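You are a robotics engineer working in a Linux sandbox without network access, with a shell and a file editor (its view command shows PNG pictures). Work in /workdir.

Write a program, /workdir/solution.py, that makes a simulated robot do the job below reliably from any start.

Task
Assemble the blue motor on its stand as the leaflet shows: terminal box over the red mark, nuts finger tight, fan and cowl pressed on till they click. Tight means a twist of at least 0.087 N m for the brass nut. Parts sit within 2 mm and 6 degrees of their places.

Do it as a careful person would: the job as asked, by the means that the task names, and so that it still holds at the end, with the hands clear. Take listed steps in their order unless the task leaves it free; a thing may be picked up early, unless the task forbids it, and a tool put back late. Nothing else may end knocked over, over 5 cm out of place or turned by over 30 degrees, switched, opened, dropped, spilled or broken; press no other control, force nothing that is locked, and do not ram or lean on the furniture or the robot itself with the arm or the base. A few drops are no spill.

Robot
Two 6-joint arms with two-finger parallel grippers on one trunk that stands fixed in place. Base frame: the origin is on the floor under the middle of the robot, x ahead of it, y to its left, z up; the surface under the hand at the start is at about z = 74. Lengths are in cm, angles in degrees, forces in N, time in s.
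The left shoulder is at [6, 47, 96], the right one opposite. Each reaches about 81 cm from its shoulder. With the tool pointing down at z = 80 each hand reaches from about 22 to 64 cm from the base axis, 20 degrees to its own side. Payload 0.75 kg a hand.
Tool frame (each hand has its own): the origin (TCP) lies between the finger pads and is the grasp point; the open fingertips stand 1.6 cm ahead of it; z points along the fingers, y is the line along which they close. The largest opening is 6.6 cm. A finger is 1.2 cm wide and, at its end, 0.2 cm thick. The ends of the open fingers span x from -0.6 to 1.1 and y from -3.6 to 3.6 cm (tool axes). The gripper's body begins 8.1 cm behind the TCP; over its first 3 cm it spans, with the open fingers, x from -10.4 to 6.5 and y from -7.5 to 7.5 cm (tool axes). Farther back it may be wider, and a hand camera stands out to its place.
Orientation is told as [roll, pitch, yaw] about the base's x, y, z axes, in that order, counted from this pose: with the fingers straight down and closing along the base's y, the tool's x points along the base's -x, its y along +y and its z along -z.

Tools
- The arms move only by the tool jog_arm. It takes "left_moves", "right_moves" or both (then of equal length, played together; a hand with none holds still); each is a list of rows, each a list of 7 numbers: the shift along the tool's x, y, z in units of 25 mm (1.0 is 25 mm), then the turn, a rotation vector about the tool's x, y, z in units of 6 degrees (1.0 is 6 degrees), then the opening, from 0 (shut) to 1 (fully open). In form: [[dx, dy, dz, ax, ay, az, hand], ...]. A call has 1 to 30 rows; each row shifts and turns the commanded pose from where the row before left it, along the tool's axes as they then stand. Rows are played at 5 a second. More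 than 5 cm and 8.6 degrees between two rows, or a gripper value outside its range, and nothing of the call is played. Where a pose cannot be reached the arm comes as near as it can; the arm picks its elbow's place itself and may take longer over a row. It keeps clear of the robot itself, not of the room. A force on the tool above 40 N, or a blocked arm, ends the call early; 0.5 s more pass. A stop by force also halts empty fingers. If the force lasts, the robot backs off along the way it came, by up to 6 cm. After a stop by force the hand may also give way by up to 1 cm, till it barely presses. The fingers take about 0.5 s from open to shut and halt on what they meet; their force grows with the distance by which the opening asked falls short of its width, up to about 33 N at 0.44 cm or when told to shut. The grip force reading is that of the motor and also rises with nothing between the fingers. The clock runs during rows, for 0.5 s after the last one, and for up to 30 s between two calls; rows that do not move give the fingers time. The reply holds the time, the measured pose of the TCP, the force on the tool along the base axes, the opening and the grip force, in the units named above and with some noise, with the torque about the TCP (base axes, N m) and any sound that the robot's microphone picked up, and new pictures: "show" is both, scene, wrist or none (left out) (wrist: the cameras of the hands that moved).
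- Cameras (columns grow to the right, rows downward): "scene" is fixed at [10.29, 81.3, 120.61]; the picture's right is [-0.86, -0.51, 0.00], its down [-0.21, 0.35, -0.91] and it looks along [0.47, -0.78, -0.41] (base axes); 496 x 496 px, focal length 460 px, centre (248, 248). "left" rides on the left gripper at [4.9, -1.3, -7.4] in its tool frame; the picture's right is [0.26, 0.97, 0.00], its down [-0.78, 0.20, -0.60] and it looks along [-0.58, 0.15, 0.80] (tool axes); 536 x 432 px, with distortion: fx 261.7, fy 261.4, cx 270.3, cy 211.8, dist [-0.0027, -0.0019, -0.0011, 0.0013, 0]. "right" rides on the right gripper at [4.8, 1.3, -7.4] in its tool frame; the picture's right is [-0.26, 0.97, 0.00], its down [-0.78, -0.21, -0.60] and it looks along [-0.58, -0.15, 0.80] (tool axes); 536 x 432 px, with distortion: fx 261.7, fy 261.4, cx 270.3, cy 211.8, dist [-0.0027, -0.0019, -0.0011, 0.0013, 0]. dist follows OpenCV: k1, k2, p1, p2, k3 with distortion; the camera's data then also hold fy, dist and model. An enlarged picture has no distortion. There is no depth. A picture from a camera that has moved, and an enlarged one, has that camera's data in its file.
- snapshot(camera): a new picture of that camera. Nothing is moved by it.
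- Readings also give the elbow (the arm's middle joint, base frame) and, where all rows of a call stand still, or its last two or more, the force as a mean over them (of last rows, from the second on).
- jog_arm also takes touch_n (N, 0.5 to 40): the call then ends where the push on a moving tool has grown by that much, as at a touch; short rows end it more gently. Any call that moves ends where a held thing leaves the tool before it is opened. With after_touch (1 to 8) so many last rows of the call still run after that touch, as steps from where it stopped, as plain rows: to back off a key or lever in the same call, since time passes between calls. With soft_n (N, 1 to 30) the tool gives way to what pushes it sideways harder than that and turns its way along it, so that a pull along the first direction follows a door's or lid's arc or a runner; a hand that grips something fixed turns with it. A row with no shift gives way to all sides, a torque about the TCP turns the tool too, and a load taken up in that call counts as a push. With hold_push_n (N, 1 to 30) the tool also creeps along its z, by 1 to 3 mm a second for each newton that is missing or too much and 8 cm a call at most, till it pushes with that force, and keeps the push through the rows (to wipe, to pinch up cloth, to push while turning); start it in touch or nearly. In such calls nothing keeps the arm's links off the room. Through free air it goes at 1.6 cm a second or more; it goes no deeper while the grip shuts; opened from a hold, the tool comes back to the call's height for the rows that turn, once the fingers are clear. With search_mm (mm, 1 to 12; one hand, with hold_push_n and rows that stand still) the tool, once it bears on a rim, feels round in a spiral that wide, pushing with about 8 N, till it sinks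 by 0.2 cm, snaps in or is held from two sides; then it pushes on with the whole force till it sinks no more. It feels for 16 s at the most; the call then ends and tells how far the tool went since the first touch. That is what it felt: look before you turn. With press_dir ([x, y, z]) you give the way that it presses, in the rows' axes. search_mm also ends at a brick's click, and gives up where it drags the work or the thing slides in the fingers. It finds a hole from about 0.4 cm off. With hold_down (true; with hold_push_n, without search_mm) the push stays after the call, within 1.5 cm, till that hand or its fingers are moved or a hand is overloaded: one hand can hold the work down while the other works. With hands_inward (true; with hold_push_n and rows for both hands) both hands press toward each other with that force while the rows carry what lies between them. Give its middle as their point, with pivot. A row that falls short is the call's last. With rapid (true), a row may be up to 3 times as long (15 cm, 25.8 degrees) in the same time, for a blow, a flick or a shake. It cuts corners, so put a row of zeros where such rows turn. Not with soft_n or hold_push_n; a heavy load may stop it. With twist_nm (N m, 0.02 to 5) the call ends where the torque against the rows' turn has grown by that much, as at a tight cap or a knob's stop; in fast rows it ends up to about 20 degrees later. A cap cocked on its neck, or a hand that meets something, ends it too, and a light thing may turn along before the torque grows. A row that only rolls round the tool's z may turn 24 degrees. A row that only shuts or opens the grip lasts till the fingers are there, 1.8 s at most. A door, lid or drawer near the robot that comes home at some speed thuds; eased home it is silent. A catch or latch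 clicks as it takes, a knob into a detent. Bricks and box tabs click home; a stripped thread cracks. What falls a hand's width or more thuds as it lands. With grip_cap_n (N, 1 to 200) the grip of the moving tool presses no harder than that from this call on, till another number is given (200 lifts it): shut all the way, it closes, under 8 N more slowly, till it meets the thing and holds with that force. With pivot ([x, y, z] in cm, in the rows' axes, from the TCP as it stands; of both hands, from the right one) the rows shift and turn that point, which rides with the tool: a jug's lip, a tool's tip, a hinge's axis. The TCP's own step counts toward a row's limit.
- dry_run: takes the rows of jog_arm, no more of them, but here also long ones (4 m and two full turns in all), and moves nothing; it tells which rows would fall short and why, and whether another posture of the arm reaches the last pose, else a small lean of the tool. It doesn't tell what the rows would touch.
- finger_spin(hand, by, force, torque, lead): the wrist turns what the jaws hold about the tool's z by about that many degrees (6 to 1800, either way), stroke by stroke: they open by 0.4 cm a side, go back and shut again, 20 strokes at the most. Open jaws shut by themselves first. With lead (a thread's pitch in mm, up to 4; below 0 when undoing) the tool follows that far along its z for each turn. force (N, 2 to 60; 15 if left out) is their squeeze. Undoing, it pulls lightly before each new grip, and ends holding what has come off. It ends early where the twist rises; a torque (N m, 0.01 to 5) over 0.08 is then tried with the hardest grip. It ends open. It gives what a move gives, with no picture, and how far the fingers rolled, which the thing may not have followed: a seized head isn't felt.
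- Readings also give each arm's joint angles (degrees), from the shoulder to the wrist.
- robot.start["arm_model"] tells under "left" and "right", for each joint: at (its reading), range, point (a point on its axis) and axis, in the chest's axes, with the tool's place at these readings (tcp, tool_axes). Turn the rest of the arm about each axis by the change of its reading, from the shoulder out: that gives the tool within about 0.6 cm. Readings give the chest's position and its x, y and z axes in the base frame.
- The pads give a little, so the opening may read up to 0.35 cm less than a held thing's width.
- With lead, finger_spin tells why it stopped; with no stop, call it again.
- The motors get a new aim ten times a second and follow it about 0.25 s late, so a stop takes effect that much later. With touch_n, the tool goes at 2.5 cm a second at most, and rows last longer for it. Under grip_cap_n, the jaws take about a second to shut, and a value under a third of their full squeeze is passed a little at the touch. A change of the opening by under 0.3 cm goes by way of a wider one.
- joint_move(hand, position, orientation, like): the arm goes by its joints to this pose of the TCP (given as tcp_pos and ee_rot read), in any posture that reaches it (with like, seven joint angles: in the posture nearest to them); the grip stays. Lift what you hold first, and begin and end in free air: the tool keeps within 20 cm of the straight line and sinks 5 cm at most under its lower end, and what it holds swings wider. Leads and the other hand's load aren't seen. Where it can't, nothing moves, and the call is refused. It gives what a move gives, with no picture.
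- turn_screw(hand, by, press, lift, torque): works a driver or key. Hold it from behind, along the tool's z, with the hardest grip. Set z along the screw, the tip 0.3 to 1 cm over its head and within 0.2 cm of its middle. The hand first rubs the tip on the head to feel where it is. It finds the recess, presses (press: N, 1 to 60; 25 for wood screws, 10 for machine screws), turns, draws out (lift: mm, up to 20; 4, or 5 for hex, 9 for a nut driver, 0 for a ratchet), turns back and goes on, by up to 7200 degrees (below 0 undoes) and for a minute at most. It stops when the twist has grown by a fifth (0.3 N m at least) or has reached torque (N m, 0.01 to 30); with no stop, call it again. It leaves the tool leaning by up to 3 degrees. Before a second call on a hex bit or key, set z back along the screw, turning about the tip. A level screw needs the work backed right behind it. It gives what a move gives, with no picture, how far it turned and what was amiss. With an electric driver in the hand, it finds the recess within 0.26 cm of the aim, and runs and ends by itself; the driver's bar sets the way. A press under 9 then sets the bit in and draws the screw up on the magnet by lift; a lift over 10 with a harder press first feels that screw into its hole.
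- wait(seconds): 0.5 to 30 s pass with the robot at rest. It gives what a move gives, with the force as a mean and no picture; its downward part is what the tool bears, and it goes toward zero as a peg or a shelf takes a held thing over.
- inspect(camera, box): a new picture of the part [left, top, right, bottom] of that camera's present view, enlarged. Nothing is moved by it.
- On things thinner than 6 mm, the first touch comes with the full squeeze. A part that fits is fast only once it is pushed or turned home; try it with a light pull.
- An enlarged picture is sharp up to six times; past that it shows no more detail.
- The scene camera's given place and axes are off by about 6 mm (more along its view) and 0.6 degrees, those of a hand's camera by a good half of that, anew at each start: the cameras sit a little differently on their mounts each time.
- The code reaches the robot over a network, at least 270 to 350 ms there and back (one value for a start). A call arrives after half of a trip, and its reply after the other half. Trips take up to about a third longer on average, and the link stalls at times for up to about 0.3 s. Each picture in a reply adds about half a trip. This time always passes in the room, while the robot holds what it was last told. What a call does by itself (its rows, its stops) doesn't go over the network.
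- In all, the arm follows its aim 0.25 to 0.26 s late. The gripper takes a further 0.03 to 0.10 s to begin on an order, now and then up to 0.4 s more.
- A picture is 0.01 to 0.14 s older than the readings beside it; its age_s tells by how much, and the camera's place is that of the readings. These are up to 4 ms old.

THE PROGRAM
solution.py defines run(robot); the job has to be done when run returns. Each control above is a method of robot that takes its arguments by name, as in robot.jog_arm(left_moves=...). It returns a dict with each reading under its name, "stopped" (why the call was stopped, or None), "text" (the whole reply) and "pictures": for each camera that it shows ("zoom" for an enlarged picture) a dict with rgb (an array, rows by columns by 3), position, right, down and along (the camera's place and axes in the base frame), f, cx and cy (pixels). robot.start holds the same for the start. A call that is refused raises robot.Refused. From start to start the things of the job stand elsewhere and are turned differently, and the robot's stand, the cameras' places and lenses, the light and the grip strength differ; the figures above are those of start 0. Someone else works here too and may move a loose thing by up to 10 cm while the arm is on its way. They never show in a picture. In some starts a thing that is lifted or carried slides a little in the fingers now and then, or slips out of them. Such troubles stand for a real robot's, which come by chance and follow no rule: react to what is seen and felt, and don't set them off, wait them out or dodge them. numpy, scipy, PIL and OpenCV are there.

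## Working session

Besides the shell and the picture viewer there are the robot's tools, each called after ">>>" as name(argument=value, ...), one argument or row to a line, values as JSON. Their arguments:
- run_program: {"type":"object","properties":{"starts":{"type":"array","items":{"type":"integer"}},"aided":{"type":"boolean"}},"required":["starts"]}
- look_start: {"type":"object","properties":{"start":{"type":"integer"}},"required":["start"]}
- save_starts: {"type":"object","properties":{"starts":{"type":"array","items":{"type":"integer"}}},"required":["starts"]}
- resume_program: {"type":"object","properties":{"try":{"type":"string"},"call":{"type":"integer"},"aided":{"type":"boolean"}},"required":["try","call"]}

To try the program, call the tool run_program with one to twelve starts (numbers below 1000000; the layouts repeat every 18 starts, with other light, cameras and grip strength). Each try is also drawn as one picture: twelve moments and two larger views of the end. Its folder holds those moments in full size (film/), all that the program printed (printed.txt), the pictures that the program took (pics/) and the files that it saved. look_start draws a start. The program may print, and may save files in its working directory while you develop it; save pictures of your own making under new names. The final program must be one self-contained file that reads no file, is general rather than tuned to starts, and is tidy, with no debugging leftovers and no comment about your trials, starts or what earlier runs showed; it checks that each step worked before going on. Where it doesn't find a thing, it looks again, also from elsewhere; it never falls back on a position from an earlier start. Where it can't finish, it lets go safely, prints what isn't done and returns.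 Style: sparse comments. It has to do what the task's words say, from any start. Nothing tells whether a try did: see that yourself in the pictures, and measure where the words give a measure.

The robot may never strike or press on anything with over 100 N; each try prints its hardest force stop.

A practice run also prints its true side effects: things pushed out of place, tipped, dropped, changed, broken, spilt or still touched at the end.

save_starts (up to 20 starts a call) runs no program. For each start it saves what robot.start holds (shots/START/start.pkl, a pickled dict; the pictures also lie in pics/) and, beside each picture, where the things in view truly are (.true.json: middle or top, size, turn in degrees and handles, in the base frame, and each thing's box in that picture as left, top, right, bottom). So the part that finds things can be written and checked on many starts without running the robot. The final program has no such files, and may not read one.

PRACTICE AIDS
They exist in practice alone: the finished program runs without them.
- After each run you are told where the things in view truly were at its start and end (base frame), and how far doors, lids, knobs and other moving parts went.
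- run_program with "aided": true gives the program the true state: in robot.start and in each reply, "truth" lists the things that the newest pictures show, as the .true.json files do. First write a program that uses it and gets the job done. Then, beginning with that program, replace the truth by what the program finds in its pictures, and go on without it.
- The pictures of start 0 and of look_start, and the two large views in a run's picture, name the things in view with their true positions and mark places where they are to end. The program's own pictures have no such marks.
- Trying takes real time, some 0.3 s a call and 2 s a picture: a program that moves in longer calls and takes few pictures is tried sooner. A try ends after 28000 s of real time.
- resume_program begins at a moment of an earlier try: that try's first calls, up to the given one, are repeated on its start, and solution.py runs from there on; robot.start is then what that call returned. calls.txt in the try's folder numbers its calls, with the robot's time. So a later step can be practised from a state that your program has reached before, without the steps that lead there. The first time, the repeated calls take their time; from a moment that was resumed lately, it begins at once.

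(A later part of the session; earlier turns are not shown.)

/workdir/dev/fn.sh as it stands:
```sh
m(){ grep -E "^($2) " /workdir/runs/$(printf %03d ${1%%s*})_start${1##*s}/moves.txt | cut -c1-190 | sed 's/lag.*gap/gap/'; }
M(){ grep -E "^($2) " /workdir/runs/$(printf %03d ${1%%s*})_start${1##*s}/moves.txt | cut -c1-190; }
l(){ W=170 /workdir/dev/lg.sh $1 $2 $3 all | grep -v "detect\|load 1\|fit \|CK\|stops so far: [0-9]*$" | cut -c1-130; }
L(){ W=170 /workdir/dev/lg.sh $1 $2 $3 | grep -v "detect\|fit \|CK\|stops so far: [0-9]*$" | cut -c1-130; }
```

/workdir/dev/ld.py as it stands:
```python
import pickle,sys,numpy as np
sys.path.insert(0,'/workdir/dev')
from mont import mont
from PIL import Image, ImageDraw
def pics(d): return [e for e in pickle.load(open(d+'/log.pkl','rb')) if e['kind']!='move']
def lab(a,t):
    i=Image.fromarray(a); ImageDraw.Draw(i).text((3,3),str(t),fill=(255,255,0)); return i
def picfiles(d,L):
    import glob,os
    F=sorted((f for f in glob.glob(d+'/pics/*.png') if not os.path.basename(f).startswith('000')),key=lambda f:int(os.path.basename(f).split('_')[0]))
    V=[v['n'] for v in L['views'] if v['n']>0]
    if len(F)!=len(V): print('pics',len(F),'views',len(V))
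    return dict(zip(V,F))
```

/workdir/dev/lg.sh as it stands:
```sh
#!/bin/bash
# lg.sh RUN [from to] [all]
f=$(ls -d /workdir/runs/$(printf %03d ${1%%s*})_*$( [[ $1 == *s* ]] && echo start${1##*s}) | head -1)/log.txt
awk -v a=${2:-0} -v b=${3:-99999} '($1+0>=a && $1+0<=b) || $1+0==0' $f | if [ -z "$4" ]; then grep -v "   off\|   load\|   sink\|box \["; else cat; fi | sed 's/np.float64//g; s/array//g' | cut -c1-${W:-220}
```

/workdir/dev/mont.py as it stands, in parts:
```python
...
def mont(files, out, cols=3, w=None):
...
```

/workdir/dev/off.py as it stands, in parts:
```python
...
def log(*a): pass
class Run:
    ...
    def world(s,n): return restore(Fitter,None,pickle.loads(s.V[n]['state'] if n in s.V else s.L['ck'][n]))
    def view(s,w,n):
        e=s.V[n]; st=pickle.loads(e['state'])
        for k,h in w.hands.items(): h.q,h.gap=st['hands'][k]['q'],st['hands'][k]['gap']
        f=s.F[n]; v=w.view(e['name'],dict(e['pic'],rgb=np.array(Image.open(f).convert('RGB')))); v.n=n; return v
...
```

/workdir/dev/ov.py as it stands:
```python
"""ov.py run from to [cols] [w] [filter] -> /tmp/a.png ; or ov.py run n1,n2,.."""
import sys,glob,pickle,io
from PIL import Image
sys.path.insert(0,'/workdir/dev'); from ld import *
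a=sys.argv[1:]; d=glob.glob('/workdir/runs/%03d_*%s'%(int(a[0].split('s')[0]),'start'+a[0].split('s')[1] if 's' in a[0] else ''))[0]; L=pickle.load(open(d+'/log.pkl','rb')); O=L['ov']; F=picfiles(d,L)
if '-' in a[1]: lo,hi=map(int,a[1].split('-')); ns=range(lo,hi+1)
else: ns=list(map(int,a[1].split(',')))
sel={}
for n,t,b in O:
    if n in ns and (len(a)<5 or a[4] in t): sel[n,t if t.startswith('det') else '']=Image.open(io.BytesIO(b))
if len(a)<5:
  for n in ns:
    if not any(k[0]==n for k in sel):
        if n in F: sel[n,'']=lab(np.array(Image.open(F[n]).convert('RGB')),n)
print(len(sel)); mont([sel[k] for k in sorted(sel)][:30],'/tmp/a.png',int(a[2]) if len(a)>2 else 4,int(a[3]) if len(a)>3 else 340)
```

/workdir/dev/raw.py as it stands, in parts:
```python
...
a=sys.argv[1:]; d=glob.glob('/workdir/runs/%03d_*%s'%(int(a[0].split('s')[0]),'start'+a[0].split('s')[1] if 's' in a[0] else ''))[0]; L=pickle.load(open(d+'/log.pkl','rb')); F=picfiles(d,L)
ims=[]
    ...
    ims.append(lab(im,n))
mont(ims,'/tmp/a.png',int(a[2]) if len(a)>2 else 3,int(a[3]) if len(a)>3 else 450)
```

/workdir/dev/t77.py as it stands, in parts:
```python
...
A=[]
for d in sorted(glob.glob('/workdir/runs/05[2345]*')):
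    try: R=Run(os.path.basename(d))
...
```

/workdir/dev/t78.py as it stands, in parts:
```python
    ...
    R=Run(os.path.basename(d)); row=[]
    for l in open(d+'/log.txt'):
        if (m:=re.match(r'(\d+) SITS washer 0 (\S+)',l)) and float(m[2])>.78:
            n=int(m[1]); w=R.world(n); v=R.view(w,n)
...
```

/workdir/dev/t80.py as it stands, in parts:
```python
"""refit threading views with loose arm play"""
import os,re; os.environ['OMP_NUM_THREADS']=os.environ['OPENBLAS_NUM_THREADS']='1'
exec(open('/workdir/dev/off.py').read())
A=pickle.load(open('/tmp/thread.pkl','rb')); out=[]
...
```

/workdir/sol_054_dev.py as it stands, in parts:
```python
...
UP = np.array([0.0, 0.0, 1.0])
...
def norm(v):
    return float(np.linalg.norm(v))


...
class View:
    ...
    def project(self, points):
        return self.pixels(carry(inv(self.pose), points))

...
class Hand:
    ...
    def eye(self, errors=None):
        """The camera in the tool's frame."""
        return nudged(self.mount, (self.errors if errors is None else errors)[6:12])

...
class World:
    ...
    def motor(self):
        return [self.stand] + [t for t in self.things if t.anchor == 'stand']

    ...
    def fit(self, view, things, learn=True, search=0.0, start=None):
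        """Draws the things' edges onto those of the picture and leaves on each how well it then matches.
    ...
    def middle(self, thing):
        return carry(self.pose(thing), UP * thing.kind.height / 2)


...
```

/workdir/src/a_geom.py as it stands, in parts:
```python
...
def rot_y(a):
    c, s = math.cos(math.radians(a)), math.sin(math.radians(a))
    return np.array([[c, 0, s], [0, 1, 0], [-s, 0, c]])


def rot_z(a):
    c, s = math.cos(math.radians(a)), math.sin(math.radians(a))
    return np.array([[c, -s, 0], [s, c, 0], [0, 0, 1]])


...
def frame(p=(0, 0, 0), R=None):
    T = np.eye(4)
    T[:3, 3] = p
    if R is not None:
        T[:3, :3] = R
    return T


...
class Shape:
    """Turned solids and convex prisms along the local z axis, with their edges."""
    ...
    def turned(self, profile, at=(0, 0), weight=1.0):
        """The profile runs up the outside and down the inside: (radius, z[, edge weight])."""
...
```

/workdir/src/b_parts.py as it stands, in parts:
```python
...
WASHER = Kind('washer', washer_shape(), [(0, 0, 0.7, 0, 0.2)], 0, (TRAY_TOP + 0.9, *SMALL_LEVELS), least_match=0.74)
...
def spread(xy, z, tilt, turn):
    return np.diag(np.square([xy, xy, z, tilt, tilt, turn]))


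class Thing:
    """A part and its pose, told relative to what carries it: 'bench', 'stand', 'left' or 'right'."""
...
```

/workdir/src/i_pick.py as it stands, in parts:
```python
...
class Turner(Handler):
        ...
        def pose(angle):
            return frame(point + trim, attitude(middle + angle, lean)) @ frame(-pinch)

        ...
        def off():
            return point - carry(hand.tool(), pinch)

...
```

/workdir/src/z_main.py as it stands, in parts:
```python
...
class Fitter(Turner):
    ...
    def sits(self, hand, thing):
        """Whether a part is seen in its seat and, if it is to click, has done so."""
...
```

```bash
cd /workdir; cat dev/raw.py; cat > dev/t81.py <<'E'
"""collect washer SITS views"""
import os,re; os.environ['OMP_NUM_THREADS']=os.environ['OPENBLAS_NUM_THREADS']='1'
exec(open('/workdir/dev/off.py').read())
S=[];ims=[]
for d in sorted(glob.glob('/workdir/runs/05[2345]*')):
    R=Run(os.path.basename(d))
    for l in open(d+'/log.txt'):
        if (m:=re.match(r'(\d+) SITS washer 0 (\S+)',l)):
            n=int(m[1]); S.append((os.path.basename(d),n,float(m[2])))
            if float(m[2])<.73:
                w=R.world(n); v=R.view(w,n)
                t=min([t for t in w.motor() if t.kind is WASHER],key=lambda t:norm(v.project(w.middle(t))-v.size/2))
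                c=v.project(w.middle(t)+UP*.3); r=1.25*v.f/norm(v.pose[:3,3]-w.middle(t))
                im=cv2.resize(cv2.getRectSubPix(v.rgb,(int(2*r),int(2*r)),tuple(map(float,c))),(170,170),interpolation=cv2.INTER_CUBIC)[::-1,::-1].copy()
                cv2.putText(im,'%s %d %.2f'%(d[-3:],n,float(m[2])),(2,12),0,.42,(255,255,0),1); ims.append(Image.fromarray(im))
pickle.dump(S,open('/tmp/sits.pkl','wb')); print(len(S),len(ims)); mont(ims,'/tmp/a.png',8,170)
E
python dev/t81.py
```

```text
"""raw.py run n1,n2 [cols] [w] [crop] -> raw pictures"""
import sys,glob,pickle
sys.path.insert(0,'/workdir/dev'); from ld import *
a=sys.argv[1:]; d=glob.glob('/workdir/runs/%03d_*%s'%(int(a[0].split('s')[0]),'start'+a[0].split('s')[1] if 's' in a[0] else ''))[0]; L=pickle.load(open(d+'/log.pkl','rb')); F=picfiles(d,L)
ims=[]
for n in map(int,a[1].split(',')):
    im=np.array(Image.open(F[n]).convert('RGB')); im=(255*(im/255.)**.7).astype(np.uint8)
    if len(a)>4:
        c=float(a[4]); H,W=im.shape[:2]; im=im[int(H*(1-c)/2):int(H*(1+c)/2),int(W*(1-c)/2):int(W*(1+c)/2)].copy()
    ims.append(lab(im,n))
mont(ims,'/tmp/a.png',int(a[2]) if len(a)>2 else 3,int(a[3]) if len(a)>3 else 450)
164 34
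```

View /tmp/a.png

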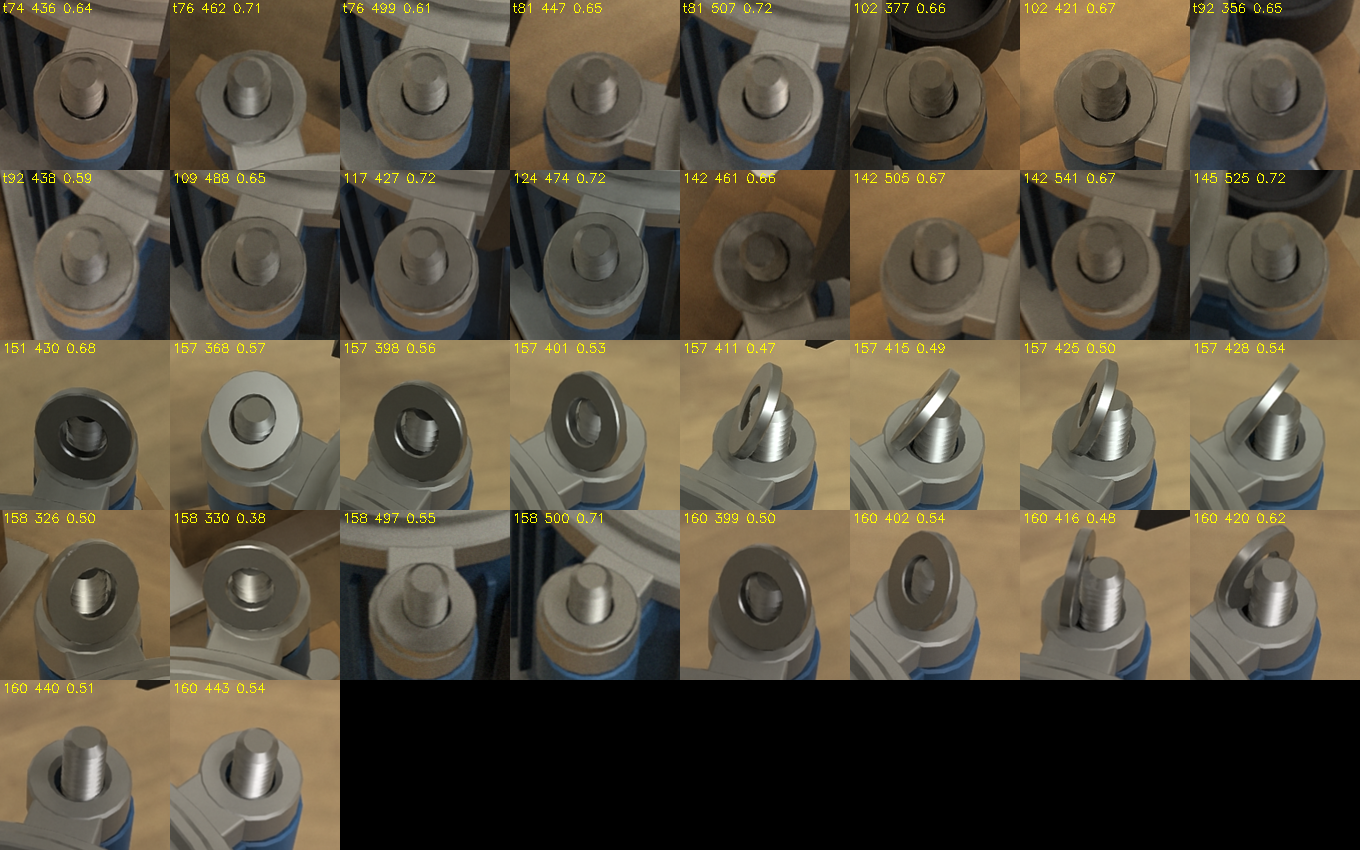

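```bash
cd /workdir; sed -n '/^class Shape/,/def outline/p' src/a_geom.py | head -100; cat > dev/t82.py <<'E'
import os,re; os.environ['OMP_NUM_THREADS']=os.environ['OPENBLAS_NUM_THREADS']='1'
exec(open('/workdir/dev/off.py').read())
S=pickle.load(open('/tmp/sits.pkl','rb')); out=[]; last=None
BARE=Shape(0.08).turned([(0.72,-0.1,0),(0.72, -0.02,0), (0.44, 0), (0.36, -0.09,0)])
HOLE=Shape(0.08).turned([(0.68,0.025,0),(0.655, 0.2,0), (0.345, 0.2), (0.32, 0.175,0)])
for name,n,m in S[int(sys.argv[1])::2]:
    if name!=last: R=Run(name); last=name
    w=R.world(n); v=R.view(w,n)
    t=min([t for t in w.motor() if t.kind is WASHER],key=lambda t:norm(v.project(w.middle(t))-v.size/2))
    rest=[o for o in w.motor() if o is not t]; w.fit(v,rest)()
    def score(local,doubt,shape=None):
        tw=Thing(WASHER,'stand',t.local@local,doubt,shape); w.fit(v,[tw,w.stand],learn=False); return tw.match
    seat=[score(frame(UP*h),spread(.05,.03+h/8,.7+6*h,1)) for h in (0,.2,.35,.5)]
    lean=[max(score(frame(R=rot_z(a))@frame([d,0,z],rot_y(tl))@frame(-UP*.1),spread(.12,.08,12,12)) for a in range(0,360,45)) for d,z,tl in ((.35,.6,48),)]
    out.append((name,n,m,seat,lean,score(np.eye(4),spread(.02,.02,.1,1),BARE),score(np.eye(4),spread(.05,.03,.7,1),HOLE)))
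pickle.dump(out,open('/tmp/sits%s.pkl'%sys.argv[1],'wb'))
E
python dev/t82.py 0 & python dev/t82.py 1; wait; python - <<'E'
import pickle,numpy as np
np.set_printoptions(precision=2,suppress=True)
O=sorted(pickle.load(open('/tmp/sits0.pkl','rb'))+pickle.load(open('/tmp/sits1.pkl','rb')))
bad={('151',430),('158',326),('158',330)}|{('157',n) for n in (398,401,411,415,425,428)}|{('160',n) for n in (399,402,416,420,440,443)}
G=[]
for name,n,m,seat,lean,bare,hole in O:
    b=(name[-3:],n) in bad
    if b or max(seat)-lean[0]<.05 or max(seat)<.68: print('BAD' if b else 'ok ',name[-3:],n,m,np.array(seat),'lean %.2f bare %.2f hole %.2f'%(lean[0],bare,hole))
    if not b: G.append((max(seat),max(seat)-lean[0],bare,hole,max(seat)-bare))
print(np.percentile(G,[0,2,10,50,90,98,100],axis=0))
E
```

```text
class Shape:
    """Turned solids and convex prisms along the local z axis, with their edges."""

    def __init__(self, spacing):
        self.spacing = spacing
        self.creases = np.zeros((0, 11))
        self.flanks = np.zeros((0, 7))
        self.skins = np.zeros((0, 6))
        self.hulls = []
        self.labels = []
        self.spots = {}

    def _crease(self, points, tangents, outward, weight, label):
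        n = len(points)
        self.labels.append(label)
        rows = np.c_[points, np.broadcast_to(tangents, (n, 3)), np.broadcast_to(outward, (n, 3)),
                     np.full(n, weight), np.full(n, len(self.labels) - 1)]
        self.creases = np.r_[self.creases, rows]

    def turned(self, profile, at=(0, 0), weight=1.0):
        """The profile runs up the outside and down the inside: (radius, z[, edge weight])."""
        pts = np.array([p[:2] for p in profile], float)
        along = unit(np.diff(pts, axis=0))
        normals = np.c_[along[:, 1], -along[:, 0]]
        for i, (r, z) in enumerate(pts):
            w = weight * (profile[i][2] if len(profile[i]) > 2 else 1)
            if r > 0 and w > 0:
                a = np.linspace(0, 2 * np.pi, max(14, int(2 * np.pi * r / self.spacing)), endpoint=False)
                out = np.c_[np.cos(a), np.sin(a), 0 * a]
                nr, nz = unit(normals[max(i - 1, 0)] + normals[min(i, len(normals) - 1)])
                self._crease(out * r + [*at, z], np.cross(UP, out), out * nr + UP * nz, w, ('ring', r, z))
        for (r0, z0), (r1, z1) in zip(pts, pts[1:]):
            self.skins = np.r_[self.skins, [[*at, r0, z0, r1, z1]]]
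            n = int((z1 - z0) / self.spacing)
            if n > 0 and weight > 0:
                self.labels.append(('flank', r0, z0))
                rows = [[*at, r0 + (r1 - r0) * t, z0 + (z1 - z0) * t, (r1 - r0) / (z1 - z0), weight,
                         len(self.labels) - 1] for t in (np.arange(n) + 0.5) / n]
                self.flanks = np.r_[self.flanks, rows]
        return self

    def line(self, a, b, outward=UP, weight=1.0):
        a, b = np.array(a, float), np.array(b, float)
        n = max(2, int(norm(b - a) / self.spacing))
        t = (np.arange(n)[:, None] + 0.8) / (n + 0.6)
        side = unit(np.array(outward) * [1, 1, 0])
        self._crease(a + (b - a) * t, unit(b - a), unit(outward), weight,
                     ('line', round(a @ side, 3), (a[2] + b[2]) / 2))
        return self

    def prism(self, corners, z0, z1, weights=(1, 1, 1)):
        """Corners run anticlockwise; the weights are those of the bottom, upright and top edges."""
        c = np.c_[np.array(corners, float), np.zeros(len(corners))]
        after = np.roll(c, -1, axis=0)
        out = unit(np.cross(after - c, UP))
        self.hulls.append(np.r_[np.c_[out, (out * c).sum(1)], [[0, 0, 1, z1], [0, 0, -1, -z0]]])
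        for i, (a, b) in enumerate(zip(c, after)):
            edges = ((a + UP * z0, b + UP * z0, out[i] - 0.01 * UP), (a + UP * z0, a + UP * z1, out[i] + out[i - 1]),
                     (a + UP * z1, b + UP * z1, out[i] + UP))
            for edge, w in zip(edges, weights):
                if w > 0:
                    self.line(*edge, w)
        return self

    def box(self, x0, x1, y0, y1, z0, z1, weights=(1, 1, 1)):
        return self.prism([(x0, y0), (x1, y0), (x1, y1), (x0, y1)], z0, z1, weights)

    def hull(self, points):
        self.hulls.append(ConvexHull(points).equations * [1, 1, 1, -1])
        return self

    def paint(self, colour, radius, z, at=(0, 0)):
        """A ring of points at which the surface has this colour."""
        self.spots[colour] = np.r_[self.spots.get(colour, np.zeros((0, 3))), ring(radius, z, 8) + [*at, 0]]
        return self

    def outline(self, eye):
ok  t74 436 0.64 [0.64 0.67 0.7  0.26] lean 0.66 bare 0.04 hole 0.84
ok  t76 499 0.61 [0.61 0.64 0.63 0.2 ] lean 0.40 bare 0.02 hole 0.81
ok  t81 447 0.65 [0.65 0.63 0.64 0.09] lean 0.49 bare 0.02 hole 0.80
ok  t92 438 0.59 [0.59 0.62 0.64 0.64] lean 0.36 bare 0.02 hole 0.61
ok  109 488 0.65 [0.65 0.67 0.65 0.66] lean 0.53 bare 0.05 hole 0.74
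ok  117 319 0.77 [0.77 0.76 0.78 0.21] lean 0.74 bare 0.07 hole 0.89
ok  142 461 0.66 [0.66 0.66 0.64 0.61] lean 0.32 bare 0.19 hole 0.81
ok  142 505 0.67 [0.67 0.66 0.65 0.14] lean 0.42 bare 0.10 hole 0.94
BAD 151 430 0.68 [0.68 0.72 0.66 0.14] lean 0.72 bare 0.19 hole 0.90
BAD 157 398 0.56 [0.56 0.47 0.45 0.4 ] lean 0.91 bare 0.13 hole 0.66
BAD 157 401 0.53 [0.51 0.58 0.46 0.34] lean 0.72 bare 0.39 hole 0.37
BAD 157 411 0.47 [0.37 0.29 0.12 0.12] lean 0.55 bare 0.56 hole 0.41
BAD 157 415 0.49 [0.53 0.27 0.27 0.15] lean 0.68 bare 0.80 hole 0.46
BAD 157 425 0.5 [0.5  0.32 0.32 0.14] lean 0.41 bare 0.65 hole 0.33
BAD 157 428 0.54 [0.52 0.28 0.26 0.15] lean 0.69 bare 0.81 hole 0.37
BAD 158 326 0.5 [0.5  0.43 0.47 0.44] lean 0.71 bare 0.38 hole 0.40
BAD 158 330 0.38 [0.59 0.75 0.71 0.68] lean 0.37 bare 0.36 hole 0.51
ok  158 497 0.55 [0.55 0.56 0.54 0.15] lean 0.42 bare 0.12 hole 0.61
BAD 160 399 0.5 [0.5  0.5  0.51 0.39] lean 0.79 bare 0.09 hole 0.66
BAD 160 402 0.54 [0.53 0.43 0.21 0.33] lean 0.55 bare 0.42 hole 0.34
BAD 160 416 0.48 [0.31 0.34 0.32 0.16] lean 0.41 bare 0.57 hole 0.39
BAD 160 420 0.62 [0.59 0.37 0.36 0.28] lean 0.64 bare 0.48 hole 0.38
BAD 160 440 0.51 [0.38 0.24 0.09 0.09] lean 0.46 bare 0.89 hole 0.18
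BAD 160 443 0.54 [0.5  0.39 0.22 0.18] lean 0.70 bare 0.99 hole 0.45
[[0.56 0.04 0.02 0.4  0.36]
 [0.65 0.09 0.03 0.67 0.45]
 [0.76 0.14 0.05 0.77 0.57]
 [0.83 0.23 0.1  0.87 0.71]
 [0.91 0.38 0.23 0.95 0.8 ]
 [0.93 0.46 0.33 0.96 0.84]
 [0.96 0.49 0.48 0.97 0.85]]
```

```bash
cd /workdir; sed -n '/def examine/,$p' src/g_survey.py; cat src/f_move.py
```

```text
    def examine(self, camera, thing, search, least):
        """Looks closely at a thing and sharpens its pose, trying each height at which it may lie. False if it is not there."""
        kind, T, best = thing.kind, thing.local, (-1, None)
        view = self.look(camera, self.middle(thing), 1.15 * kind.span + search + 0.6)
        for level in self.levels(thing):
            rise = level + (kind.lying if abs(T[2, 2]) < 0.5 else 0) - T[2, 3]
            guess = shifted(T, thing.sight * rise / thing.sight[2])
            twin = Thing(kind, 'bench', guess, spread(search / 2, min(0.08, 0.025 * kind.span), 0.3, 6))
            self.fit(view, [twin], learn=False, search=search)()
            score = twin.match - 0.3 * min(norm((twin.local - guess)[:2, 3]), 0.6) + 0.08 * (level == kind.levels[0])
            if twin.match > least and twin.tint > 0.45 and twin.seen > 0.3 and score > best[0]:
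                best = (score, twin)
        if best[1]:
            thing.local, thing.match = best[1].local, best[1].match
            thing.sight = view.pose[:3, 3] - self.middle(thing)
            if kind is STATOR and search > 0.5:
                self.find_box(view, thing, 0.2 * (thing in self.things))
        keep(self, view, [thing], 'NOT SEEN %.2f %.2f' % (twin.match, twin.tint)) if not best[1] else None
        return best[1] is not None

    def gather(self, view, kinds, centre, radius, fallen=False):
        """Adds the missing things that a picture shows; each has to pass a closer look."""
        for kind in filter(self.lacking, kinds):
            count = NEEDED[kind] + 1 + (kind.span < 1)
            for thing in self.detect(view, kind, centre, radius, count, kind.least_match - 0.15, fallen):
                if self.lacking(kind) and self.is_new(view, thing) and self.examine(view.name, thing, 0.6, kind.least_match):
                    log('FOUND', kind.name, thing.local[:3, 3], thing.match)
                    self.things.append(thing)

    def bench_edge(self):
        """How near to the robot the bench reaches: to the first long line that runs in front of the stand."""
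        stand = self.pose(self.stand)
        spot = carry(stand, [15, 5, BENCH - DECK])
        hand = self.nearest_hand(spot)
        self.face(hand, spot, 28, -8, 25 * -hand.side)
        view, ahead = self.look(hand.name), np.arange(12, stand[0, 3] - 18.5, 0.1)
        M = inv(view.pose) @ stand @ frame([20, 0, BENCH - DECK])
        score = view.likeness(Shape(0.25).line((0, -10, 0), (0, 20, 0)).creases, M, np.outer(ahead - 20, M[:3, 0]), 1.5)
        log('edge', score.max(), ahead[np.argmax(score > max(0.2, 0.6 * score.max()))])
        return stand[0, 3] - ahead[np.argmax(score > max(0.2, 0.6 * score.max()))]

    def survey_board(self, turn):
        """Looks for small parts round those that are known, and round each new one in turn."""
        small, looked = [kind for kind in NEEDED if kind.span < 2], []
        known = [self.middle(thing) for thing in self.things if thing.kind in small]
        if known and any(map(self.lacking, small)):
            hand = self.nearest_hand(known[0])
            self.face(hand, np.mean(known, 0), 24, 5, turn)
            for thing in self.things:
                spot = self.middle(thing)
                if thing.kind in small and any(map(self.lacking, small)) and all(norm(spot - old) > 4 for old in looked):
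                    looked.append(spot)
                    self.gather(self.look(hand.name, spot, 8), small, spot, 8)

    def survey(self):
        stand = self.pose(self.stand)[:3, 3] - 3 * UP
        large = [kind for kind in NEEDED if kind.span > 1]
        for x, y in ((-10, -20), (6, -20), (-3, -36), (8, 0), (-14, 0), (8, 18), (-10, 24), (9, 32)):
            if any(map(self.lacking, large)):
                spot = stand + [x, y, 0]
                hand = self.hands['right' if y < 0 else 'left']
                self.face(hand, spot, 28)
                self.gather(self.look(hand.name), large, spot, 20, y > 0)
        for turn in (0, 30, -30):
            self.survey_board(turn)
        for rotor in self.things:
            if rotor.kind is ROTOR and rotor.local[2, 2] > 0.5 and self.lacking(BLOCK):
                self.things.append(Thing(BLOCK, 'bench', frame([*rotor.local[:2, 3], BENCH])))
        self.trays = [(*self.middle(t)[:2], 3.2, BENCH, TRAY_TOP) for t in self.things
                      if t.kind.span < 2 and t.local[2, 3] > BENCH + 0.5]
        covered = np.concatenate([carry(self.pose(t), t.kind.cloud)[:, :2] for t in self.things + [self.stand]])
        self.bench = np.minimum(covered.min(0), [self.bench_edge() + 0.5, 0]), covered.max(0)
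        log('lacking', [(k.name, self.lacking(k)) for k in NEEDED if self.lacking(k)])

    def lose(self, thing):
        self.lost_at[thing.kind] = np.r_[self.middle(thing)[:2], BENCH]
        self.things.remove(thing)

    def confirm(self, hand, thing, search):
        """Makes sure that a thing still lies as it did."""
        before, middle = thing.local, self.middle(thing)
        if not self.examine(hand.name, thing, search, thing.kind.least_match - 0.1):
            self.lose(thing)
            self.recover(thing.kind)
            raise Trouble(f'the {thing.kind.name} is no longer where it was')
        if norm(self.middle(thing) - middle) > 1.2 or norm(gap_to(before, thing.local)[3:]) > 45:
            raise Trouble(f'the {thing.kind.name} has been moved')

    def seek(self, kind, spot, turn=0):
        """Looks for missing parts of a kind round a spot, standing or lying."""
        hand = self.nearest_hand(spot)
        with suppress(Trouble):
            self.face(hand, spot, 26, 0, turn * hand.side)
            if kind.span > 1:
                self.gather(self.look(hand.name), [kind], spot, 20, True)
            for x, y in ((0, 0), (-8, -8), (-8, 8), (8, -8), (8, 8)) * (kind.span < 2):
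                if self.lacking(kind):
                    self.gather(self.look(hand.name, spot + [x, y, 0], 8), [kind], spot + [x, y, 0], 8, True)

    def recover(self, kind, most=None):
        """Seeks a missing part outward from where it was lost, with so many looks at most; True if one is found."""
        (low, high), missing = self.bench, self.lacking(kind)
        usual = np.mean(self.trays, 0)[[0, 1, 3]] if self.trays and kind.span < 2 else self.pose(self.stand)[:3, 3]
        near = self.lost_at.get(kind, usual)
        grid = [np.array([x, y, BENCH]) for x in np.arange(low[0] + 6, high[0] + 6, 14)
                for y in np.arange(low[1], high[1] + 10, 16)]
        for look in [(near, 0), (near, 50), *[(spot, 0) for spot in sorted(grid, key=lambda spot: norm(spot - near))]][:most]:
            self.seek(kind, *look)
            if self.lacking(kind) < missing:
                return True
        return False

    def loose(self, kind):
        """A part of this kind that is still to be put on."""
        while not (known := [t for t in self.things if t.kind is kind and t.anchor == 'bench']):
            if not self.recover(kind):
                raise Trouble(f'the {kind.name} was not found', 5)
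        return max(known, key=lambda t: t.match)


# ---------------------------------------------------------------- getting about

OVERHEAD = BENCH + 16.5


def distance_to_cylinders(points, cylinders):
    x, y, radius, z0, z1 = cylinders.T
    out = np.hypot(points[:, 0:1] - x, points[:, 1:2] - y) - radius
    over = np.maximum(points[:, 2:3] - z1, z0 - points[:, 2:3])
    return np.where((out > 0) & (over > 0), np.hypot(out, over), np.maximum(out, over))


def lowest(T, load):
    points = [FINGER_POINTS[:8] + [0, 3.3, 0], FINGER_POINTS[:8] - [0, 3.5, 0], BODY_CORNERS]
    if load:
        points.append(carry(load.local, load.kind.cloud))
    return carry(T, np.concatenate(points))[:, 2].min()


def climb(hand, T, level, load):
    """Poses from T straight up, till all of the hand and its load is above the level."""
    poses, lift, weight = [T], 0, weight_of(load)
    stretch = max(min(hand.stretch(T) + 0.3, 60.3), longest_stretch(weight) + 0.6 - weight / 2)
    while lowest(poses[-1], load) < level:
        lift += min(1 + lift / 2, 3 - 2 * weight, level + 0.2 - lowest(poses[-1], load))
        poses.append(hand.leaned_to_reach(shifted(T, UP * lift), stretch, poses[-1]))
    return poses


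def route(hand, start, goal, load):
    """The way up, and the way across and down again; a short way is taken at the height of its ends."""
    way = gap_to(start, goal)
    level = max(lowest(start, load), lowest(goal, load)) - 0.3 if norm(way[:2]) < 2.5 and norm(way[3:]) < 8 else OVERHEAD
    for extra in (0, 2, 4, 6):
        up, down = climb(hand, start, level + extra, load), climb(hand, goal, level + extra, load)
        a, b = hand.inverse(hand.spared(up, load)[-1]), hand.inverse(down[-1])
        steps = int(np.abs((b - a) / [3, 4, 5, 7, 7, 7]).max() * (1 + 1.5 * weight_of(load))) + 2
        across = [hand.forward(q) for q in np.linspace(a, b, steps)[1:-1]]
        if all(lowest(T, load) > level - 0.7 for T in across):
            break
    return up[1:], across + down[::-1]


class Mover(World):
    """Moves the hands between places without meeting anything."""

    def travel(self, hand, goal, gap=None):
        """Goes up, across and down to the goal. The fingers take a new gap only once they are up and clear."""
        for _ in range(2):
            up, onward = route(hand, hand.tool(), goal, hand.load)
            stale = hand.drift > 20 and not weight_of(hand.load) and lowest(onward[0], hand.load) > OVERHEAD - 1
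            why = None
            if up and (gap or stale):
                why, up = hand.follow(up), []
            if stale and not why:
                hand.resync()
            if gap and not why:
                hand.opening = min(1.0, gap / WIDEST)
            why = why or hand.follow(up + onward)
            self.forget_play(hand)
            if not why and norm(gap_to(hand.tool(), goal)[:3]) < 2:
                return
        raise Trouble(f'the {hand.name} arm does not get there')

    def park(self, hand):
        spot = frame(hand.shoulder + [27, 6 * hand.side, 5], attitude(13 * hand.side, 0))
        if norm(hand.tool()[:3, 3] - spot[:3, 3]) > 3:
            self.travel(hand, spot)

    def use(self, hand):
        for other in self.hands.values():
            if other is not hand:
                self.park(other)
        return hand

    def nearest_hand(self, point):
        return min(self.hands.values(), key=lambda hand: norm(hand.shoulder[:2] - point[:2]))

    def face(self, hand, point, distance=24.0, lean=0.0, turn=0.0, roll=0.0):
        """Goes to where the hand's camera looks at a point from above everything else."""
        eye, yaw = hand.eye(), heading(point - hand.shoulder)
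        for more in range(0, 60, 4):
            R = rot_z(yaw) @ rot_y(-more) @ attitude(turn, lean) @ rot([roll, 0, 0])
            T = frame(point - R @ carry(eye, [0, -0.25 * distance, 0.97 * distance]), R)
            T = shifted(T, [max(0, 24 - T[0, 3]), 0, max(0, OVERHEAD + 0.3 - lowest(T, hand.load))])
            if hand.reaches(T):
                return self.travel(self.use(hand), T, None if hand.load else WIDEST)
        raise Trouble(f'the {hand.name} arm cannot look there')
```

```bash
cd /workdir; . dev/fn.sh; L 55s162 100 270 | grep -v "   load" | head -50; echo; L 55s180 100 260 | grep -v "   load" | head -40
```

```text
102 down [-0.05  0.02  0.88] 0.81
105 SITS spacer ring 0 0.92 0.95 0.57
106 plan bearing 7.50 left 25.00 [0.  0.  0.4]
115 gap 2.44 for 2.60
117 taken [-0.02  0.   -0.    0.46 -0.49  0.48] [ 5.5 -3.  -5. ]
117 bring 3.82 135
128 down [ 0.18 -0.08  0.31] 0.22
131 SITS bearing 0 0.94 0.98 0.93
132 plan rotor 40.35 left 90.00 [40.8   6.04 76.  ]
147 gap 3.93 for 4.00
147 draw in [0. 0. 0.]
150 taken [ 0.09  0.    0.18  1.18  0.34 -0.22] [ 9.8 -2.7 -9.3]
150 bring 6.42 240
163 plan rotor 11.94 left 55.00 [ 0.   0.  -3.4]
175 gap 0.94 for 1.40
177 taken [ 0.16  0.    0.11 -0.1  -0.01 -0.16] [  5.7 -10.6  -8.8]
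177 bring 6.93 165
201 bring 7.02 165
236 bring 7.46 165
264 TROUBLE the rotor does not go on
264 TROUBLE there is no room for the rotor
264 TROUBLE there is no room for the rotor
264 TROUBLE there is no room for the rotor
264 TROUBLE there is no room for the rotor
264 TROUBLE there is no room for the rotor
264 TROUBLE there is no room for the rotor
264 TROUBLE there is no room for the rotor
264 TROUBLE there is no room for the rotor
264 TROUBLE there is no room for the rotor

100 down [-0.01 -0.    1.19] 0.80
103 SITS spacer ring 0 0.95 0.94 0.57
104 plan bearing 7.46 left 25.00 [0.  0.  0.4]
113 gap 2.43 for 2.60
115 taken [-0.2   0.   -0.07  0.14 -0.56  0.28] [ 5.1 -3.1 -4.3]
115 bring 4.12 135
127 down [-0.02  0.03  0.31] 0.22
130 SITS bearing 0 0.97 0.98 0.93
131 plan rotor 40.06 left 90.00 [40.78  6.09 76.  ]
143 gap 3.93 for 4.00
143 draw in [0. 0. 0.]
146 taken [ 0.11 -0.1   0.11  0.8   0.58 -0.9 ] [ 14.2  -4.2 -10.4]
146 bring 6.39 240
147   ! jog_arm stops so far: 1, the hardest at 40 N / stopped in row 6 (left hand): the force on the tool passed its limit at 40 
148   ! jog_arm stops so far: 2, the hardest at 40 N / stopped in row 6 (left hand): the force on the tool passed its limit at 40 
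148 TROUBLE the left arm does not get there
148 bring 7.65 180
149   ! jog_arm stops so far: 3, the hardest at 40 N / stopped in row 6 (left hand): the force on the tool passed its limit at 40 
150   ! jog_arm stops so far: 3, the hardest at 40 N
151   ! jog_arm stops so far: 3, the hardest at 40 N
153   ! jog_arm stops so far: 3, the hardest at 40 N
154   ! jog_arm stops so far: 3, the hardest at 40 N
155   ! jog_arm stops so far: 3, the hardest at 40 N
156   ! jog_arm stops so far: 3, the hardest at 40 N
157   ! jog_arm stops so far: 3, the hardest at 40 N
158   ! jog_arm stops so far: 3, the hardest at 40 N
158 plan rotor 12.23 left 55.00 [ 0.   0.  -3.4]
159   ! jog_arm stops so far: 3, the hardest at 40 N
160   ! joint_move stops so far: 3, the hardest at 40 N
161   ! jog_arm stops so far: 3, the hardest at 40 N
163   ! jog_arm stops so far: 3, the hardest at 40 N
165   ! jog_arm stops so far: 3, the hardest at 40 N
166   ! jog_arm stops so far: 3, the hardest at 40 N
167   ! jog_arm stops so far: 3, the hardest at 40 N
168   ! jog_arm stops so far: 3, the hardest at 40 N
168 gap 0.95 for 1.40
169   ! jog_arm stops so far: 3, the hardest at 40 N
170 taken [ 0.09 -0.05  0.06  0.   -0.25 -0.55] [ 3.7 -9.5 -9.4]
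170 bring 7.05 180
171   ! jog_arm stops so far: 3, the hardest at 40 N
```

```bash
cd /workdir; . dev/fn.sh; sed -i 's/stops so far: \[0-9\]\*\$/stops so far: [0-9]*$\\|the hardest at [0-9]* N$/g' dev/fn.sh; . dev/fn.sh; l 55s162 177 202 | cut -c1-100; M 55s162 "18[5-9]|19[0-9]"; python dev/ov.py 55s162 176,179,184 3 450
```

```text
177    load 0 0 0.73 0.63 0.58
177 taken [ 0.16  0.    0.11 -0.1  -0.01 -0.16] [  5.7 -10.6  -8.8]
177 bring 6.93 165
180    load 0 0 0.76 0.86 0.59
180    off [ 0.55  0.07 -0.28] [ 0.09 -1.51 -0.01] -0.90
181    off [0.29 0.1  0.24] [-0.26 -1.77  0.08] -1.40
182    load 0 0 0.74 0.77 0.59
182    off [ 0.21  0.1  -0.65] [-0.02 -1.55  0.14] -1.40
183    off [-0.42 -0.35 -0.89] [ 0.49  0.54 -0.31] 0.50
184    off [ 0.07  0.11 -0.09] [ 0.17  0.26 -0.27] -1.40
185    off [-0.04  0.14 -0.09] [ 0.33  0.44 -0.04] -1.50
186    off [-0.01  0.08  0.03] [ 0.32  0.43 -0.03] -1.50
186    sink [ 0.04  0.07 -0.52] [ 2.2 -2.3 -1.5]
187    sink [-0.07  0.11 -0.48] [ 1.6 -1.7  1.7]
188    sink [-0.16  0.12 -0.46] [ 2.2 -4.1  4.6]
189    sink [-0.09 -0.16 -0.08] [ 2.3 -1.8 -0.1]
190    sink [-0.04 -0.2   0.27] [-3.8  5.7 -1.1]
190    sink [-0.04 -0.2  -4.53] [-3.8  5.7 -1.1]
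191    sink [-0.02 -0.15 -3.63] [ 1.1 -1.4 -0.2]
192    sink [-0.1  -0.13 -2.85] [ 1.9 -0.9 -0.4]
193    sink [-0.11 -0.16 -1.81] [0.3 1.  0.4]
194    sink [-0.22 -0.05 -1.6 ] [-0.2 -1.   3.7]
195    sink [-0.28 -0.05 -1.59] [-3.3  4.2  6.7]
196    sink [-0.32 -0.05 -1.58] [-4.9  4.5  6.8]
197    sink [-0.63 -0.02 -1.56] [-1.1  1.3  5.7]
198    sink [-0.63 -0.02 -1.55] [-5.5  7.1  7.3]
199    sink [-0.7  -0.   -1.47] [ 0.  -0.2  7.4]
200    sink [-0.75 -0.03 -1.43] [ 0.4 -0.7  7.2]
201 bring 7.02 165
185 l rows 3 tcp [58.77  7.95 90.09] lag [-0.02 -0.85 -0.42 -0.78  0.02  0.31] q [ 47.  45.  67. -62.  42.  85.] gap 0.94 F [ 2. -2. -2.] M [0.02 0.09 0.17] 
186 l rows 3 tcp [58.78  8.02 89.97] lag [-0.06 -0.92 -0.3  -0.85 -0.03  0.38] q [ 47.  45.  68. -62.  42.  86.] gap 0.94 F [ 2. -2. -2.] M [0.07 0.1  0.18] 
187 l rows 3 tcp [58.83  8.01 89.92] lag [-0.05 -0.62 -0.36 -0.6   0.12  0.27] q [ 47.  45.  68. -63.  42.  86.] gap 0.94 F [ 2. -2.  2.] M [0.05 0.22 0.17] 
188 l rows 3 tcp [58.85  8.   89.89] lag [-0.06 -0.5  -0.26 -0.26  0.12  0.21] q [ 47.  45.  68. -64.  41.  87.] gap 0.94 F [ 2. -4.  5.] M [0.05 0.2  0.18] 
189 l rows 3 tcp [58.84  8.31 89.52] lag [ 0.23 -0.57 -0.32 -0.61  0.05  0.1 ] q [ 46.  45.  69. -64.  41.  88.] gap 0.94 F [ 2. -2. -0.] M [-0.01 -0.05  0.16] 
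190 l rows 3 tcp [58.83  8.32 89.17] lag [ 0.38 -0.58 -0.85 -0.45  0.35 -0.09] q [ 46.  45.  69. -64.  41.  88.] gap 0.94 F [-4.  6. -1.] M [-0.04 -0.15  0.01] 
191 l rows 5 tcp [58.8   8.27 88.27] lag [ 0.33 -0.6  -0.4  -0.79  0.06  0.29] q [ 47.  46.  69. -65.  41.  89.] gap 0.94 F [ 1. -1. -0.] M [0.04 0.04 0.18] 
192 l rows 4 tcp [58.84  8.28 87.49] lag [ 0.37 -0.53 -0.38 -0.54  0.11  0.06] q [ 47.  47.  69. -67.  40.  91.] gap 0.94 F [ 2. -1. -0.] M [ 0.04 -0.03  0.21] 
193 l rows 4 tcp [58.87  8.3  86.44] lag [ 0.44 -0.69 -0.28 -0.64  0.16  0.2 ] q [ 46.  48.  69. -68.  40.  93.] gap 0.94 F [0. 1. 0.] M [ 0.   -0.01  0.18] 
194 l rows 4 tcp [58.89  8.16 86.23] lag [ 0.33 -0.25 -0.24 -0.37 -0.01  0.56] q [ 47.  49.  69. -69.  40.  94.] gap 0.94 F [-0. -1.  4.] M [0.12 0.18 0.22] 
195 l rows 3 tcp [58.91  8.13 86.22] lag [ 0.3   0.12 -0.49 -0.19 -0.06  0.71] q [ 47.  49.  69. -69.  40.  94.] gap 0.94 F [-3.  4.  7.] M [0.13 0.19 0.21] 
196 l rows 3 tcp [58.93  8.12 86.21] lag [ 0.3   0.3  -0.66 -0.04 -0.07  0.64] q [ 47.  49.  69. -69.  40.  94.] gap 0.94 F [-5.  4.  7.] M [0.13 0.15 0.13] 
197 l rows 25 tcp [59.16  8.08 86.18] lag [ 0.36 -0.16 -0.11  0.59 -0.19  0.19] q [ 47.  49.  69. -70.  40.  94.] gap 0.94 F [-1.  1.  6.] M [ 0.14 -0.21  0.16] 
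198 l rows 3 tcp [59.15  8.08 86.17] lag [ 0.35  0.04 -0.3   0.57 -0.22  0.26] q [ 47.  49.  69. -70.  40.  94.] gap 0.94 F [-6.  7.  7.] M [ 0.18 -0.11  0.09] 
199 l rows 25 tcp [59.22  8.02 86.09] lag [ 0.36 -0.21  0.04  0.47 -0.24  0.67] q [ 47.  49.  68. -70.  40.  94.] gap 0.94 F [ 0. -0.  7.] M [0.21 0.09 0.16] 
0Traceback (most recent call last):
  File "/workdir/dev/ov.py", line 15, in <module>
    print(len(sel)); mont([sel[k] for k in sorted(sel)][:30],'/tmp/a.png',int(a[2]) if len(a)>2 else 4,int(a[3]) if len(a)>3 else 340)
                     ~~~~^^^^^^^^^^^^^^^^^^^^^^^^^^^^^^^^^^^^^^^^^^^^^^^^^^^^^^^^^^^^^^^^^^^^^^^^^^^^^^^^^^^^^^^^^^^^^^^^^^^^^^^^^^^^^
  File "/workdir/dev/mont.py", line 6, in mont
    W=max(i.width for i in ims); H=max(i.height for i in ims)
ValueError: max() iterable argument is empty
```

```bash
cd /workdir; . dev/fn.sh; L 55s180 170 300 | grep -v "   load" | cut -c1-110| head -40; M 55s180 "14[3-9]"; grep -A30 -m1 "^--- " truth_all.txt | cut -c1-90 | head -22
```

```text
170 taken [ 0.09 -0.05  0.06  0.   -0.25 -0.55] [ 3.7 -9.5 -9.4]
170 bring 7.05 180
199 bring 7.09 180
224 bring 7.68 90
256   ! jog_arm stops so far: 4, the hardest at 40 N / stopped in row 13 (left hand): the force on the tool pa
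256 TROUBLE the rotor does not go on
256 bring 7.86 240
257   ! jog_arm stops so far: 5, the hardest at 40 N / stopped in row 6 (left hand): the force on the tool pas
258   ! jog_arm stops so far: 6, the hardest at 40 N / stopped in row 6 (left hand): the force on the tool pas
258 TROUBLE the left arm does not get there
258 bring 8.42 90
259   ! jog_arm stops so far: 7, the hardest at 40 N / stopped in row 6 (left hand): the force on the tool pas
260 TROUBLE the left arm does not get there
260 bring 7.86 240
261   ! jog_arm stops so far: 8, the hardest at 40 N / stopped in row 8 (left hand): the force on the tool pas
262   ! jog_arm stops so far: 9, the hardest at 40 N / stopped in row 6 (left hand): the force on the tool pas
262 TROUBLE the left arm does not get there
262 bring 8.42 90
263   ! jog_arm stops so far: 10, the hardest at 40 N / stopped in row 6 (left hand): the force on the tool pa
264   ! jog_arm stops so far: 11, the hardest at 40 N / stopped in row 5 (left hand): the force on the tool pa
264 TROUBLE the left arm does not get there
264 bring 7.86 240
265   ! jog_arm stops so far: 12, the hardest at 40 N / stopped in row 6 (left hand): the force on the tool pa
266   ! jog_arm stops so far: 13, the hardest at 40 N / stopped in row 7 (left hand): the force on the tool pa
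266 TROUBLE the left arm does not get there
266 bring 8.42 90
267   ! jog_arm stops so far: 14, the hardest at 40 N / stopped in row 6 (left hand): the force on the tool pa
289 down [ 0.01 -0.24  0.35] 0.00
293 down [-0.01 -0.13  0.26] 0.00
298 down [-0.07 -0.09  0.25] 0.00
143 l rows 1 tcp [72.47 34.45 77.01] lag [ 0.2  -0.38 -0.01  0.49  0.25  0.08] q [ 13.  58.  60. -25.  23. -57.] gap 3.93 F [ 2. -0.  6.] M [0.23 0.11 0.09] 
144 l rows 2 tcp [72.49 34.45 77.02] lag [-0.07 -0.67 -0.08 -0.21 -0.31  0.34] q [ 13.  58.  60. -24.  23. -57.] gap 3.93 F [-2.  0.  3.] M [0.01 0.22 0.1 ] 
145 l rows 7 tcp [72.28 34.47 79.05] lag [-0.1  -3.34 -0.2  -0.22 -0.2   0.05] q [ 13.  56.  61. -22.  26. -59.] gap 3.93 F [ 14.  -4. -10.] M [-0.05 -0.14 -0.09] 
147 l rows 39 tcp [70.9  34.8  79.21] lag [-0.   -1.86 -0.57  0.   -0.19 -0.  ] q [ 13.  55.  60. -17.  33. -65.] gap 3.93 F [ 4.  1. -1.] M [-0.04  0.13  0.04] stopped in row 6 (left hand):
148 l rows 39 tcp [69.34 35.12 79.12] lag [-0.   -1.86 -0.57 -0.   -0.19 -0.  ] q [ 13.  55.  58. -14.  41. -69.] gap 3.93 F [ 4. -2. -2.] M [-0.02  0.14  0.05] stopped in row 6 (left hand):
149 l rows 33 tcp [67.84 35.56 79.45] lag [-0.   -1.86 -0.57 -0.   -0.19  0.  ] q [ 13.  55.  56. -12.  50. -72.] gap 3.93 F [ 4. -0. -2.] M [-0.04  0.19  0.03] stopped in row 6 (left hand):
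--- 0 [35.87, 28.19, 103.5] [35.12, -3.14, 101.49] [0.01, -0.0, 96.0] [ 10.29  81.3  120.6
   rotor [72.8, 35.4, 76.0] [4.0, 4.0, 13.5] 0.0 90 [73.3, 78.7] 
   spacer ring [52.2, 39.9, 75.9] [2.5, 2.5, 0.4] -94.0 0 [75.7, 76.1] 
   ball bearing [51.4, 33.9, 75.4] [2.6, 2.6, 0.8] -94.0 0 [75.0, 75.8] 
   ball bearing [50.9, 27.9, 75.4] [2.6, 2.6, 0.8] -94.0 0 [75.0, 75.8] 
   stator [64.6, -4.9, 77.3] [11.8, 10.6, 6.6] 96.0 0 [74.0, 80.6] 
   end shield [61.3, -21.4, 75.1] [8.9, 8.9, 2.1] -104.0 0 [74.0, 76.1] 
   run capacitor [48.5, 17.4, 76.6] [2.5, 2.5, 5.2] 70.0 0 [74.0, 79.2] 
   tie rod washer [56.1, 40.8, 76.0] [1.4, 1.4, 0.2] -94.0 0 [75.9, 76.1] 
   tie rod washer [55.7, 36.0, 76.0] [1.4, 1.4, 0.2] -94.0 0 [75.9, 76.1] 
   tie rod washer [55.4, 31.2, 76.0] [1.4, 1.4, 0.2] -94.0 0 [75.9, 76.1] 
   tie rod washer [55.0, 26.4, 76.0] [1.4, 1.4, 0.2] -94.0 0 [75.9, 76.1] 
   cooling fan [74.3, 40.4, 75.0] [6.8, 6.8, 2.1] -65.0 0 [74.0, 76.1] 
   fan cowl [48.4, -18.2, 76.1] [8.4, 8.4, 4.1] -112.0 0 [74.0, 78.1] 
   brass nut [48.2, 39.7, 75.5] [1.2, 1.4, 1.1] -107.0 0 [75.0, 76.1] 
   brass nut [46.3, 25.4, 75.5] [1.2, 1.4, 1.1] 108.0 0 [75.0, 76.1] 
   brass nut [47.1, 33.3, 75.5] [1.2, 1.4, 1.1] 111.0 0 [75.0, 76.1] 
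--- 1 [44.37, 35.72, 100.77] [35.04, -3.39, 98.45] [0.0, 0.01, 96.01] [  5.49  87.99 109.1
   rotor [56.7, 37.6, 76.0] [4.0, 4.0, 13.5] -174.0 90 [73.3, 78.7] 
   spacer ring [32.7, 34.1, 75.9] [2.5, 2.5, 0.4] -88.0 0 [75.7, 76.1] 
   ball bearing [32.6, 28.1, 75.4] [2.6, 2.6, 0.8] -88.0 0 [75.0, 75.8] 
   ball bearing [32.8, 22.1, 75.4] [2.6, 2.6, 0.8] -88.0 0 [75.0, 75.8] 
```

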